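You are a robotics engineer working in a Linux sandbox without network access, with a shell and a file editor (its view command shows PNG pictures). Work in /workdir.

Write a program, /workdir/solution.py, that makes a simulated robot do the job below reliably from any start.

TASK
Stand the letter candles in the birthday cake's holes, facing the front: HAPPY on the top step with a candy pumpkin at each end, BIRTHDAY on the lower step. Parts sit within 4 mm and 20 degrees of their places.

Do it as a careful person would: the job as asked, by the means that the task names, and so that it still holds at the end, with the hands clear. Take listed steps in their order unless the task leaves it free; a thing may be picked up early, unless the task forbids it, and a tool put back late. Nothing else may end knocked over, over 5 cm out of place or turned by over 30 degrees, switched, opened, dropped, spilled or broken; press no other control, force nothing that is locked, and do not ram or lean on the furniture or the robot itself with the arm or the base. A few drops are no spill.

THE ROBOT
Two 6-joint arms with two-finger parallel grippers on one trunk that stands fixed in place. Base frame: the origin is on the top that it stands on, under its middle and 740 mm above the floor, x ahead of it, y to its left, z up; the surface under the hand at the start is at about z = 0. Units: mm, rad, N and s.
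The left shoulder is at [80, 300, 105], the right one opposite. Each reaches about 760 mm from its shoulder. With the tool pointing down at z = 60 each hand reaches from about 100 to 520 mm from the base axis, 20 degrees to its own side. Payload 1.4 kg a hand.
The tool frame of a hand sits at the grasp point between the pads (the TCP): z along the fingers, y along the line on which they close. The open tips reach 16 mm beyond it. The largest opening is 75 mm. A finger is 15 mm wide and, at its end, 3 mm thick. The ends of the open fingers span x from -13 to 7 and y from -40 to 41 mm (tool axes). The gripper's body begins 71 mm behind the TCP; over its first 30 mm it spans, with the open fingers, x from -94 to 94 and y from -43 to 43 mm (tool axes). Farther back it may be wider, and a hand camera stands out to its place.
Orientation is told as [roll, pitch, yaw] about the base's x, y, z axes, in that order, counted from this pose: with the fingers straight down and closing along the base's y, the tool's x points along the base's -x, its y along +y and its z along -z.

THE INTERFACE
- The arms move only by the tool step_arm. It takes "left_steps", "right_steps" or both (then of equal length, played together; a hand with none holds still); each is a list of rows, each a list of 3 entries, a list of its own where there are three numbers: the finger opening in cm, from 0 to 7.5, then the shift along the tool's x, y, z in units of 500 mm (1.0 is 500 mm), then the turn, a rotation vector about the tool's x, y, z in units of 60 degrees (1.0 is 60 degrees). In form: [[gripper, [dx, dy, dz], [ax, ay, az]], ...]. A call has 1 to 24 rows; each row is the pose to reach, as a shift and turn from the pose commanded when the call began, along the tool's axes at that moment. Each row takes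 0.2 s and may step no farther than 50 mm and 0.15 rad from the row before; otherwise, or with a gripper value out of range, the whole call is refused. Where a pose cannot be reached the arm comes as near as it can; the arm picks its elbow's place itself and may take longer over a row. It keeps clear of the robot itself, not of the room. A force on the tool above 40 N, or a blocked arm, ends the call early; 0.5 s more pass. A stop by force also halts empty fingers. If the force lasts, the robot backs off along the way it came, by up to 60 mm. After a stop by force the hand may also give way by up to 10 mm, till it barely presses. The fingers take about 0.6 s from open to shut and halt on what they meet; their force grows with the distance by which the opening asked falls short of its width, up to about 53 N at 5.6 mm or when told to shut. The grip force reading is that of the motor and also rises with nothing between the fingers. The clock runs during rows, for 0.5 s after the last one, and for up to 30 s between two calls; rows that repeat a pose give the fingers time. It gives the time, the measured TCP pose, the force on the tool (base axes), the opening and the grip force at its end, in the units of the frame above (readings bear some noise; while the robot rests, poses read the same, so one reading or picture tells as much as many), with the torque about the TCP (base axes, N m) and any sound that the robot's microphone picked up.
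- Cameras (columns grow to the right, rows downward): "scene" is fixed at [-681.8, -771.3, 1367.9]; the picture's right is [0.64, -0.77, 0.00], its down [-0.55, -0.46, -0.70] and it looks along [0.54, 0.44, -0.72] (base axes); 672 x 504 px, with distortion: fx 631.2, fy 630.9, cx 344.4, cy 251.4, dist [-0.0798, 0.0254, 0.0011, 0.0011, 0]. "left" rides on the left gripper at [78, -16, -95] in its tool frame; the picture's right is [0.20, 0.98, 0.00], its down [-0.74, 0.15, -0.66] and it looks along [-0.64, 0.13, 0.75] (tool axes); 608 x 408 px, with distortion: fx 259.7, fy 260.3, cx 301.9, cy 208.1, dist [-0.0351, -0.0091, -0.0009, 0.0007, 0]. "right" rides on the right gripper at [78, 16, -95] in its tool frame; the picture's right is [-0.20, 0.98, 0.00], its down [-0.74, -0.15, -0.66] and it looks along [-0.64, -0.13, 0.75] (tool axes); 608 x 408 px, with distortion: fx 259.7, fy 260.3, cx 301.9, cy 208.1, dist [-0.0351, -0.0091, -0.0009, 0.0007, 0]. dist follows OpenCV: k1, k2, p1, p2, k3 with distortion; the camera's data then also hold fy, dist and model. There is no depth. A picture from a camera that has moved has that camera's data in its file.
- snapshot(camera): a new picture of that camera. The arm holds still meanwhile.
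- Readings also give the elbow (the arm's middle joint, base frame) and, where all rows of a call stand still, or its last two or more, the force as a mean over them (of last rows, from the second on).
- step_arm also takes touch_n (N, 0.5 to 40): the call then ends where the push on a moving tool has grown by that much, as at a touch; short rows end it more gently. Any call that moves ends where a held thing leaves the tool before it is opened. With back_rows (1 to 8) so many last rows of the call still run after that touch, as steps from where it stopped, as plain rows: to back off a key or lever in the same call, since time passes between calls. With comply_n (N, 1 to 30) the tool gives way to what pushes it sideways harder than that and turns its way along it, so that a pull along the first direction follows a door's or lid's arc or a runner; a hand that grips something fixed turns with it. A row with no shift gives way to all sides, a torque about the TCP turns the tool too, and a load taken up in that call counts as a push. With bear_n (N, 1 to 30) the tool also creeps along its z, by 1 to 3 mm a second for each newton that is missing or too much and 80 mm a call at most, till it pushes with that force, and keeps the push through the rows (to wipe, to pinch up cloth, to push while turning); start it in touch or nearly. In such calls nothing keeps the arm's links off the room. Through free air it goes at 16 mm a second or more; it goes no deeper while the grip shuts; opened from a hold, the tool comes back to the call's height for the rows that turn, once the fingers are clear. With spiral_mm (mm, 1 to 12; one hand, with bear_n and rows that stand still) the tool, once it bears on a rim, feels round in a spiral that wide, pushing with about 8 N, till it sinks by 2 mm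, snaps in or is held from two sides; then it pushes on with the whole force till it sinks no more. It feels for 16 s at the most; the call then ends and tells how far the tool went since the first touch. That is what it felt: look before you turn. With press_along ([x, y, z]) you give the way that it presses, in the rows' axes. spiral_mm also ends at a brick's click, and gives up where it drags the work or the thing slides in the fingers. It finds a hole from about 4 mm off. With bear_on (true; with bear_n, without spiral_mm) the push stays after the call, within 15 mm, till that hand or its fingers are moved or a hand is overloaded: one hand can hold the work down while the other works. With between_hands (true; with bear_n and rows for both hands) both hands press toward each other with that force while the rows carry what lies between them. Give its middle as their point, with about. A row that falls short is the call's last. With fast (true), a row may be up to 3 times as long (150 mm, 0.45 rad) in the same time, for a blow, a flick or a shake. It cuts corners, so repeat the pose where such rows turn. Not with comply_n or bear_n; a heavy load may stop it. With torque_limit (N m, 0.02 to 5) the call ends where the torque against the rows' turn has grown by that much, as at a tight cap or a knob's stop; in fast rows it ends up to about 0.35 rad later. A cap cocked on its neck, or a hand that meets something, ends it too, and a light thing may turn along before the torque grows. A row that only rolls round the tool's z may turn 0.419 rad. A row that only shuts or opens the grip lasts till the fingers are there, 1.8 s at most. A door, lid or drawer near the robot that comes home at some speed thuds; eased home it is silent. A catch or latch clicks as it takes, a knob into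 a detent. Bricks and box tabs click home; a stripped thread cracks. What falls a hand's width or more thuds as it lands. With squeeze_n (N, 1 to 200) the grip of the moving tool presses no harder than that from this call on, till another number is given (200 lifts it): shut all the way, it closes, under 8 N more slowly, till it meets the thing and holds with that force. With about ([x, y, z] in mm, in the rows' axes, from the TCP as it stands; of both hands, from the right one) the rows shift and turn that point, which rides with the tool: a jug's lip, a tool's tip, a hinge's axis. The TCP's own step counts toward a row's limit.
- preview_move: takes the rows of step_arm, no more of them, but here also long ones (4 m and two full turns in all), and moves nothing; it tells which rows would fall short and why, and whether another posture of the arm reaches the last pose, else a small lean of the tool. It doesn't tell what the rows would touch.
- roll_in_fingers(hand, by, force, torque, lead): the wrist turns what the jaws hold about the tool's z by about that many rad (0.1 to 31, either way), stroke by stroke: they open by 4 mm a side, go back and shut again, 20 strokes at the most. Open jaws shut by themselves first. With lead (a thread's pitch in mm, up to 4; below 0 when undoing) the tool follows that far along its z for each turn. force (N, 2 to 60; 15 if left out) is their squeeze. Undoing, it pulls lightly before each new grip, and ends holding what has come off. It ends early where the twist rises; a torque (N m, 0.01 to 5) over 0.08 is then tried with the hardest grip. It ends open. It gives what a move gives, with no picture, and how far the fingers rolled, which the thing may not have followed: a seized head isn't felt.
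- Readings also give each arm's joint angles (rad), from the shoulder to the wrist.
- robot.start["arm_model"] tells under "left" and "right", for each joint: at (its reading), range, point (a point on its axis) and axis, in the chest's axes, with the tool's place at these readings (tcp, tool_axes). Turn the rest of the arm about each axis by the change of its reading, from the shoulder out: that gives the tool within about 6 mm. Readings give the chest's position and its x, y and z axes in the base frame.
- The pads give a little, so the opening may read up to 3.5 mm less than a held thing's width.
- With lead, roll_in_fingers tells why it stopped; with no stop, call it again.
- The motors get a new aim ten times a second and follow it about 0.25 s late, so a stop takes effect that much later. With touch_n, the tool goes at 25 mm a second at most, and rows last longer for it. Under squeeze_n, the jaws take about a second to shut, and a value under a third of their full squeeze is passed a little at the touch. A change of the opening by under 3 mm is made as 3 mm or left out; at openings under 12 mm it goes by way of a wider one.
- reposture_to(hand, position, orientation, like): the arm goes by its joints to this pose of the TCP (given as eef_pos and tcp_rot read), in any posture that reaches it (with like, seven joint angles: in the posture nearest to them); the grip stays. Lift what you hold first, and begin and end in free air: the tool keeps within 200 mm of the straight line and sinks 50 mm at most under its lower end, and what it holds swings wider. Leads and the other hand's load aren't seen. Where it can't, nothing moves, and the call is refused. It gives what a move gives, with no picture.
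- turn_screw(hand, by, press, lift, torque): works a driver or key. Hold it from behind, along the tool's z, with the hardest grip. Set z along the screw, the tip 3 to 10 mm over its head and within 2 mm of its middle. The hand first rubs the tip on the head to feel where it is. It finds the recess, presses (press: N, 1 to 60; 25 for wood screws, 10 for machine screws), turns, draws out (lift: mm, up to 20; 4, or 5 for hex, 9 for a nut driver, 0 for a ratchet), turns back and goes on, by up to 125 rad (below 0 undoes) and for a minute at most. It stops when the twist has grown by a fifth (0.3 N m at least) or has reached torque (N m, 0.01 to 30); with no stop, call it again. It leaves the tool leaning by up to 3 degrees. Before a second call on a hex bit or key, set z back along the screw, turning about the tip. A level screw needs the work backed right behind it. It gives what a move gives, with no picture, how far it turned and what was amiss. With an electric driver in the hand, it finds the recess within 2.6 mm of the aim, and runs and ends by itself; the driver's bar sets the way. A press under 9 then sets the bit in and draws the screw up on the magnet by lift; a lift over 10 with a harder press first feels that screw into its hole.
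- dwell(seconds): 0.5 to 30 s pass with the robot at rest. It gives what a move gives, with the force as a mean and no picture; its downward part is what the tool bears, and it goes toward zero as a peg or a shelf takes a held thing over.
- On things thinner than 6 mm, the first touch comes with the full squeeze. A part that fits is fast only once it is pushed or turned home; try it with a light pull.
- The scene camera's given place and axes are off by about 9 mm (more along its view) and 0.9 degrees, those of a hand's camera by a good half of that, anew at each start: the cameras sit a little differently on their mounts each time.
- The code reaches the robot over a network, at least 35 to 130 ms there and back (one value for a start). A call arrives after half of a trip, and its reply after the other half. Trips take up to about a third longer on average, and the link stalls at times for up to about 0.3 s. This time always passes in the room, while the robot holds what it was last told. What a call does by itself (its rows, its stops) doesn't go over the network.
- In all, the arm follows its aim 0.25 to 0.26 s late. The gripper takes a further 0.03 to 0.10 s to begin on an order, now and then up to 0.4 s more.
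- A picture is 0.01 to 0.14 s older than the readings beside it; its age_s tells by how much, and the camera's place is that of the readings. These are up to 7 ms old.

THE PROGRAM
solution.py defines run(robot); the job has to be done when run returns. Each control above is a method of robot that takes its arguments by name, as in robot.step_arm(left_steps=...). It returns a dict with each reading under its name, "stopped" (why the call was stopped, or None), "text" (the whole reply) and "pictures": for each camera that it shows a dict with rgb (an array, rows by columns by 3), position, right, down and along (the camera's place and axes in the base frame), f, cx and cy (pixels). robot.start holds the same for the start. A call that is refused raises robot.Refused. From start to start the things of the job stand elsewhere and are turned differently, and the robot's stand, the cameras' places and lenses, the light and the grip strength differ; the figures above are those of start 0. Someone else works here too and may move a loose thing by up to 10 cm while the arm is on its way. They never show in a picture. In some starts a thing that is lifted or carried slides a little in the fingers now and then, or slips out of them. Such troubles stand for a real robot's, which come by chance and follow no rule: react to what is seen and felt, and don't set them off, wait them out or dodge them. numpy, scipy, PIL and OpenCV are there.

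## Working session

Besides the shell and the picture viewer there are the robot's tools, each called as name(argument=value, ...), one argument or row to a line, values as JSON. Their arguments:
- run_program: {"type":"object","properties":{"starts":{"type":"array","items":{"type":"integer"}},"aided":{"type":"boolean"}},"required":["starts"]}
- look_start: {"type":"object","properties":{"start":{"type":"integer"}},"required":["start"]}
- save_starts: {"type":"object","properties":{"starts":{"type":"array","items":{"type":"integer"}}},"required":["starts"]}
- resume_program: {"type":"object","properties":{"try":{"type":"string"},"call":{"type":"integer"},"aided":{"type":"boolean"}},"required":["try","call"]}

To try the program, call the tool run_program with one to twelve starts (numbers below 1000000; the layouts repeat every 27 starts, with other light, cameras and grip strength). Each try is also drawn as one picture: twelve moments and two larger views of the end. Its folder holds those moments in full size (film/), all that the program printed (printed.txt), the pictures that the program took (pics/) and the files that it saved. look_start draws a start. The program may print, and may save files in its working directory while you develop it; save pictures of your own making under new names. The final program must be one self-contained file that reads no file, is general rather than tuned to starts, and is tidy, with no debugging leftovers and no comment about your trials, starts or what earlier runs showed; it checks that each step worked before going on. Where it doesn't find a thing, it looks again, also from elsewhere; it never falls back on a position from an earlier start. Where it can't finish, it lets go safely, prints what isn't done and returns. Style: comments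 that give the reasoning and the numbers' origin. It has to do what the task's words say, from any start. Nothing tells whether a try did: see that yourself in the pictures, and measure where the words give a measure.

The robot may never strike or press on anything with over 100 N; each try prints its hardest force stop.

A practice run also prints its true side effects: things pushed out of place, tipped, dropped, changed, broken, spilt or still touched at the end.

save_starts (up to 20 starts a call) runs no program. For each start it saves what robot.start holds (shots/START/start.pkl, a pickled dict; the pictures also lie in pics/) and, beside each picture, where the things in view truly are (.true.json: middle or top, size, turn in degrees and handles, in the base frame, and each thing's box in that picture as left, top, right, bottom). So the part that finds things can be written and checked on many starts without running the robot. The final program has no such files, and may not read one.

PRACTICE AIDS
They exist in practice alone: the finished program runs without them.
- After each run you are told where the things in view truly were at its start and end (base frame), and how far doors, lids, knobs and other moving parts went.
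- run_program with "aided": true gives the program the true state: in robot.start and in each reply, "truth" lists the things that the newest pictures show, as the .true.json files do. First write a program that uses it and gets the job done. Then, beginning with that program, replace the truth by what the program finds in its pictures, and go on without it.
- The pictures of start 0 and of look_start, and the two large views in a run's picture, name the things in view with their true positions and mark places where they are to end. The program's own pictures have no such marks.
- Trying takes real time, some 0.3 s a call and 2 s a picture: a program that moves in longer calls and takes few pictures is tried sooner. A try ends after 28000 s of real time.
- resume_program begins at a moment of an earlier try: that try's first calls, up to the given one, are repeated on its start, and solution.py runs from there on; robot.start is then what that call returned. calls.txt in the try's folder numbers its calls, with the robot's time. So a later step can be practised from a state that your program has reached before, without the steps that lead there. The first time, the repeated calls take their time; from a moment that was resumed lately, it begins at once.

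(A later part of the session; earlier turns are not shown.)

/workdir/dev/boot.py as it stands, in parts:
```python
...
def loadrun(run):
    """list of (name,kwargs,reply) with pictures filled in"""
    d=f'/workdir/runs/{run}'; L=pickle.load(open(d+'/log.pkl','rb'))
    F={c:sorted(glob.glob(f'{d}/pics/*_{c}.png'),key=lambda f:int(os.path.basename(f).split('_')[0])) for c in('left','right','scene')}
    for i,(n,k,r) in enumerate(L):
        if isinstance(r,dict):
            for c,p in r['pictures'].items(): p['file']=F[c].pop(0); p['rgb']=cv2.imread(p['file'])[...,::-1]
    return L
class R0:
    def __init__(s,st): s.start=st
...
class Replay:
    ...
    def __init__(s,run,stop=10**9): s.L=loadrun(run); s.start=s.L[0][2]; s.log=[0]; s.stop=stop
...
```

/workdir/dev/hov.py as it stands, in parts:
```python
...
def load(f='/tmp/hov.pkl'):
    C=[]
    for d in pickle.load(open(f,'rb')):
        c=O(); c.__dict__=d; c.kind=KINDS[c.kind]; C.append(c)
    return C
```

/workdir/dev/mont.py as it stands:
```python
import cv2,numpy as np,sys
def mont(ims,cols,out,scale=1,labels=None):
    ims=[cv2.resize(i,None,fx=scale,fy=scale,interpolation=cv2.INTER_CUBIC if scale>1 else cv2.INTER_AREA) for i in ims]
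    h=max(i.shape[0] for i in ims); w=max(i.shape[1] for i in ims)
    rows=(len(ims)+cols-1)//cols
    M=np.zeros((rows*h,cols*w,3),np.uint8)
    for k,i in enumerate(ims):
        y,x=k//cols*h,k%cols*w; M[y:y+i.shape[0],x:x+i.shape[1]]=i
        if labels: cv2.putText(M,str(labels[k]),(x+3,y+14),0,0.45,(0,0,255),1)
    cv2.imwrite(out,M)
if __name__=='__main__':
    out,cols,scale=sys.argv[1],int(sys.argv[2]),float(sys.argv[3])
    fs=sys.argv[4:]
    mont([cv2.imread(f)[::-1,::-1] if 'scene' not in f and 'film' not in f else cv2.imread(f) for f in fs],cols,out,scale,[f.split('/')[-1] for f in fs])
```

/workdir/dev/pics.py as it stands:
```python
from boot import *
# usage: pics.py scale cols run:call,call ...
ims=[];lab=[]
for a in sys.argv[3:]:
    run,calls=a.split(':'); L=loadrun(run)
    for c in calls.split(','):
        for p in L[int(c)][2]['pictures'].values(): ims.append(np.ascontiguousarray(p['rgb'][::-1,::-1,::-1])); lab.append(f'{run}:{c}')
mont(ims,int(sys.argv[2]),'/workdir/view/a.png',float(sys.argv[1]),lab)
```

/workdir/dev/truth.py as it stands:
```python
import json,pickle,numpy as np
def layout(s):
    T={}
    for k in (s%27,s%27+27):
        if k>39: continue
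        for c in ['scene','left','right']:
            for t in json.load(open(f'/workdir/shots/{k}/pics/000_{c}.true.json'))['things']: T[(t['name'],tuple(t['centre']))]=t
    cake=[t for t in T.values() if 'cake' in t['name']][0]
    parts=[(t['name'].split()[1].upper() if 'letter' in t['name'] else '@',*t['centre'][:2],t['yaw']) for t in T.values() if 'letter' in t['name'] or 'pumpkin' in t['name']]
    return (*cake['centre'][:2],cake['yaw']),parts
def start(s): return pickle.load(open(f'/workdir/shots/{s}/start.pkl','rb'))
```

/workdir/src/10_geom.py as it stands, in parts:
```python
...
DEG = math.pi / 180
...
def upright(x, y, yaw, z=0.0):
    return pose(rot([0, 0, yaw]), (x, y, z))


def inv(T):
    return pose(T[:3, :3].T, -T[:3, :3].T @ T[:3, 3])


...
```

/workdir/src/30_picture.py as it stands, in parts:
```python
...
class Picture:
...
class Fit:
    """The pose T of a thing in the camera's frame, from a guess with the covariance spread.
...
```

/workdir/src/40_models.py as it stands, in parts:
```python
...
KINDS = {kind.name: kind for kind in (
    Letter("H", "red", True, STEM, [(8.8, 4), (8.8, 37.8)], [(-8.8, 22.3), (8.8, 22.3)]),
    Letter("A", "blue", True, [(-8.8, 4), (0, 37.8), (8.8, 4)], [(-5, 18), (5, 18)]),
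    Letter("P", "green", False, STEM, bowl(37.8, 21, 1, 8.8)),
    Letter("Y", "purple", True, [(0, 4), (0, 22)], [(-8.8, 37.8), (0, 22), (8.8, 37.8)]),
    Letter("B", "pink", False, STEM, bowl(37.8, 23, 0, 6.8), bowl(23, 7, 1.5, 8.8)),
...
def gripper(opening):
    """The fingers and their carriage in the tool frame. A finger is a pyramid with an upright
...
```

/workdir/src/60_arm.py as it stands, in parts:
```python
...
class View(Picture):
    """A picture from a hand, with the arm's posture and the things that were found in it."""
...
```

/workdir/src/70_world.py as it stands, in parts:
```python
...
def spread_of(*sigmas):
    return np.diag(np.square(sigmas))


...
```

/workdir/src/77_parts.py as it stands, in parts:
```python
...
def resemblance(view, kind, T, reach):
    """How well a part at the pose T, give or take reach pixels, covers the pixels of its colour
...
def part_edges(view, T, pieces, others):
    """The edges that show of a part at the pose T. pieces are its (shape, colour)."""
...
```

```bash
cd /workdir; cat dev/pairs.py | head -50; cat > dev/cf.py <<'E'
from boot import *
# confirm statistics: edge share and area overlap, right / mirrored / absent
out=[]
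for run in sys.argv[1:]:
    L=loadrun(run); N=pickle.load(open(f'/workdir/runs/{run}/notes.pkl','rb'))
    casts={h:np.median([Picture(r['pictures'][h]).cast for n,k,r in L if isinstance(r,dict) and h in r['pictures']][:5],axis=0) for h in('left','right')}
    for n in N:
        if n['what']!='confirm': continue
        (h,p),=L[n['call']][2]['pictures'].items()
        v=View.__new__(View); Picture.__init__(v,p); v.cast=casts[h]; kind=KINDS[n['kind']]
        others=[(inv(n['mount']),gripper(n['opening']))]; row=[]
        for D in (np.eye(4),upright(0,0,math.pi),upright(0,22,0)):
            sp=spread_of(1,1,1.5,1.5*DEG,1.5*DEG,1e-4 if kind is Pumpkin else 8*DEG)
            f=Fit(v,n['T']@D,sp,lambda g:part_edges(v,g,kind.pieces,others))
            row+=[f.met,f.seen,resemblance(v,kind,f.T,2)[0]]
        out.append((run[-2:],n['call'],n['kind'],n['opening'],row))
pickle.dump(out,open('/tmp/cf.pkl','wb'))
for k in KINDS:
    R=np.array([o[4] for o in out if o[2]==k]); 
    if not len(R): continue
    sh=R[:,0::3]/np.maximum(R[:,1::3],1); ov=R[:,2::3]
    print(k[:2],len(R),'share',np.sort(sh[:,0])[:4],'med %.2f'%np.median(sh[:,0]),'ovl',np.sort(ov[:,0])[:4],'med %.2f'%np.median(ov[:,0]),'| mirror: d',np.sort(R[:,0]*2-R[:,1]-R[:,3]*2+R[:,4])[:3],np.sort(ov[:,0]-ov[:,1])[:3],'| absent',np.sort(sh[:,2])[-2:],np.sort(ov[:,2])[-2:])
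E
cd dev; OMP_NUM_THREADS=1 python cf.py 015_start30 015_start31 015_start34 015_start37 015_start39
```

```text
from boot import *
import boot
_L={}
def LR(run):
    if run not in _L: _L[run]=loadrun(run)
    return _L[run]
def pairs(run): return [dict(n,run=run) for n in pickle.load(open(f'/workdir/runs/{run}/notes.pkl','rb')) if n['what']=='pair']
class PV(Picture):
    silhouette=View.silhouette
    def pose_of(s,t): return s.found[t].T if t in s.found else s.poses[t]
class Ob: pass
def rebuild(n):
    """world, own view, side view, part, thing for a noted pair"""
    L=LR(n['run']); w=World([Arm(R0(L[0][2]),h) for h in('left','right')])
    w.cake.place=n['places'][0]
    for p in n['places'][1:]: t=Thing(Block); t.place=p; t.inspected=True; w.blocks.append(t)
    w.parts=[Part(KINDS[k],w.things[i],l) for k,i,l in n['parts']]
    part=Part(KINDS[n['kind']],None,n['local']); w.parts.append(part); th=w.things[n['thing']]; out=[]
    for key in('own','side'):
        d=n[key]; v=PV(L[d['call']][2]['pictures'][d['arm']]); v.cast=d['cast']; v.camera=d['camera']; v.opening=d['opening']; v.call=d['call']
        v.arm=Ob(); v.arm.name=d['arm']; v.arm.mount=d['mount']; v.arm.held=part if key=='own' else None; v.arm.side=1 if d['arm']=='left' else -1; v.arm.other=Ob(); v.arm.other.held=None if key=='own' else part
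        shapes=[limb(264),limb(252),hand(0,-v.arm.side),CARRIED]; v.other_arm=list(zip(d['other'],shapes))
        v.poses=dict(zip(w.things,d['poses'])); v.found={}; v.expect=d['expect']
        if d['fit']: f=Ob(); f.T,f.spread=d['fit']; v.found[th]=f
        out.append(v)
    w.expect=lambda v,p: v.expect
    return w,*out,part,th
def truth_rel(n,part):
    """true centre of the held part in the thing's frame, its tilt"""
    L=LR(n['run']); T=truth_of(L[n['side']['call']][2])+truth_of(L[n['own']['call']][2])
    if n['thing']: return None
    c=[t for t in T if 'cake' in t['name']]; nm='pumpkin' if part.kind is Pumpkin else f'letter {part.kind.name.lower()} '
    P=[t for t in T if nm in t['name']]
    if not c or not P: return None
    B=inv(upright(*c[0]['centre'][:2],c[0]['yaw']*DEG)); p=min(P,key=lambda p:np.linalg.norm(apply(B,p['centre'])[:2]-n['seat'][:2,3]))
    return apply(B,p['centre']),p['tilt']
def crop(v,P,half=45,k=4):
    u=v.px(P); up=v.px(P+v.camera[2,:3]*10)-u; ang=math.degrees(math.atan2(up[0],-up[1]))
    M=cv2.getRotationMatrix2D((float(u[0]),float(u[1])),ang,k); M[:,2]+=np.array([half*k,half*k])-u
    return cv2.warpAffine(v.rgb[...,::-1].astype(np.uint8),M,(2*half*k,2*half*k),flags=cv2.INTER_CUBIC),M
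if __name__=='__main__':
    ims=[];lab=[]
    for a in sys.argv[1:]:
        run,sl=a.split(':',1)
        for n in eval(f'pairs(run)[{sl}]'):
            w,own,side,part,th=rebuild(n)
            X=inv(own.pose_of(th))@inv(own.arm.mount)@part.local; P=apply(side.pose_of(th)@X,[0,0,2])
            ims.append(crop(side,P,42,3)[0]); lab.append(f"{run[-2:]}:{side.call} {n['kind'][:2]} {np.linalg.norm(P):.0f}")
    mont(ims,7,'/workdir/view/a.png',1,lab)
H 19 share [0.69 0.69 0.82 0.86] med 0.92 ovl [0.79 0.83 0.88 0.91] med 0.96 | mirror: d [-2.  0.  0.] [-0.  0.  0.] | absent [0.27 0.59] [0.6  0.85]
A 16 share [0.59 0.84 0.84 0.89] med 0.98 ovl [0.76 0.9  0.94 0.94] med 0.97 | mirror: d [0. 0. 0.] [-0.  0.  0.] | absent [0.61 0.75] [0.92 0.95]
P 27 share [0.81 0.87 0.88 0.89] med 0.97 ovl [0.86 0.88 0.92 0.93] med 0.98 | mirror: d [ 5. 23. 46.] [0.05 0.05 0.06] | absent [0.51 0.51] [0.85 0.88]
Y 14 share [0.77 0.88 0.91 0.93] med 0.96 ovl [0.81 0.81 0.86 0.88] med 0.92 | mirror: d [0. 0. 0.] [-0.  0.  0.] | absent [0.18 0.79] [0.4 0.9]
B 8 share [0.8  0.8  0.81 0.82] med 0.83 ovl [0.86 0.93 0.95 0.96] med 0.96 | mirror: d [ 3.  4. 26.] [-0.    0.01  0.01] | absent [0.22 0.48] [0.48 0.72]
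I 8 share [0.83 0.88 0.88 0.91] med 0.93 ovl [0.93 0.96 0.97 0.98] med 0.98 | mirror: d [0. 0. 0.] [-0.  0.  0.] | absent [0.11 0.14] [0.31 0.36]
R 8 share [0.45 0.69 0.74 0.74] med 0.78 ovl [0.79 0.82 0.84 0.87] med 0.87 | mirror: d [-4. 26. 40.] [-0.05 -0.03  0.01] | absent [0.14 0.48] [0.41 0.87]
T 8 share [0.55 0.69 0.82 0.86] med 0.87 ovl [0.61 0.71 0.82 0.86] med 0.87 | mirror: d [0. 0. 0.] [-0.  0.  0.] | absent [0.15 0.18] [0.39 0.45]
D 6 share [0.79 0.84 0.84 0.85] med 0.84 ovl [0.72 0.75 0.84 0.89] med 0.87 | mirror: d [-16.  54.  59.] [-0.01  0.04  0.04] | absent [0.17 0.52] [0.34 0.84]
pu 23 share [0.39 0.73 0.73 0.74] med 0.85 ovl [0.52 0.8  0.83 0.84] med 0.89 | mirror: d [-2.  0.  0.] [-0. -0.  0.] | absent [0.11 0.35] [0.66 0.81]
```

```bash
cd /workdir; python - <<'E'
import pickle
for o in pickle.load(open('/tmp/cf.pkl','rb')):
    r=o[4]
    if o[2] in 'PBRD' and r[0]*2-r[1]-r[3]*2+r[4]<20 or r[0]/r[1]<0.6: print(o[:4],[round(x,2) for x in r])
E
python dev/an.py 015_start34 | cut -c1-150 | grep " [RDB] "; cd dev; python pics.py 0.8 3 015_start34:523 015_start37:575 015_start31:431
```

```text
('30', 174, 'P', 24) [113, 113, 1.0, 123, 138, 0.94, 0, 84, 0.01]
('30', 514, 'B', 23) [189, 190, 0.96, 194, 203, 0.97, 0, 94, 0.0]
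('30', 763, 'D', 24) [96, 97, 0.97, 116, 121, 0.98, 0, 75, 0.02]
('31', 431, 'pumpkin', 0) [28, 71, 0.52, 28, 71, 0.52, 2, 72, 0.29]
('34', 413, 'B', 24) [97, 120, 0.95, 100, 130, 0.94, 0, 161, 0.0]
('34', 523, 'R', 24) [41, 92, 0.82, 56, 118, 0.86, 0, 129, 0.05]
('34', 774, 'A', 0) [48, 82, 0.76, 48, 82, 0.76, 14, 82, 0.39]
('37', 575, 'T', 0) [43, 78, 0.61, 43, 78, 0.61, 14, 78, 0.39]
410 7 B c10.0 left tilt 20 cake [-119. -44. 62.] 0  |455: 1,-1,25 yaw0 tilt1 |466: -1,-0,9 yaw0 tilt2
519 9 R c14.3 left tilt 26 cake [-51. -44. 62.] 0  |561: -0,-1,25 yaw0 tilt1 |572: -1,0,9 yaw0 tilt3
678 12 D c11.7 left tilt 32 cake [ 51. -44. 62.] 0  |716: 2,-0,25 yaw0 tilt0 |727: -1,-0,9 yaw0 tilt4
```

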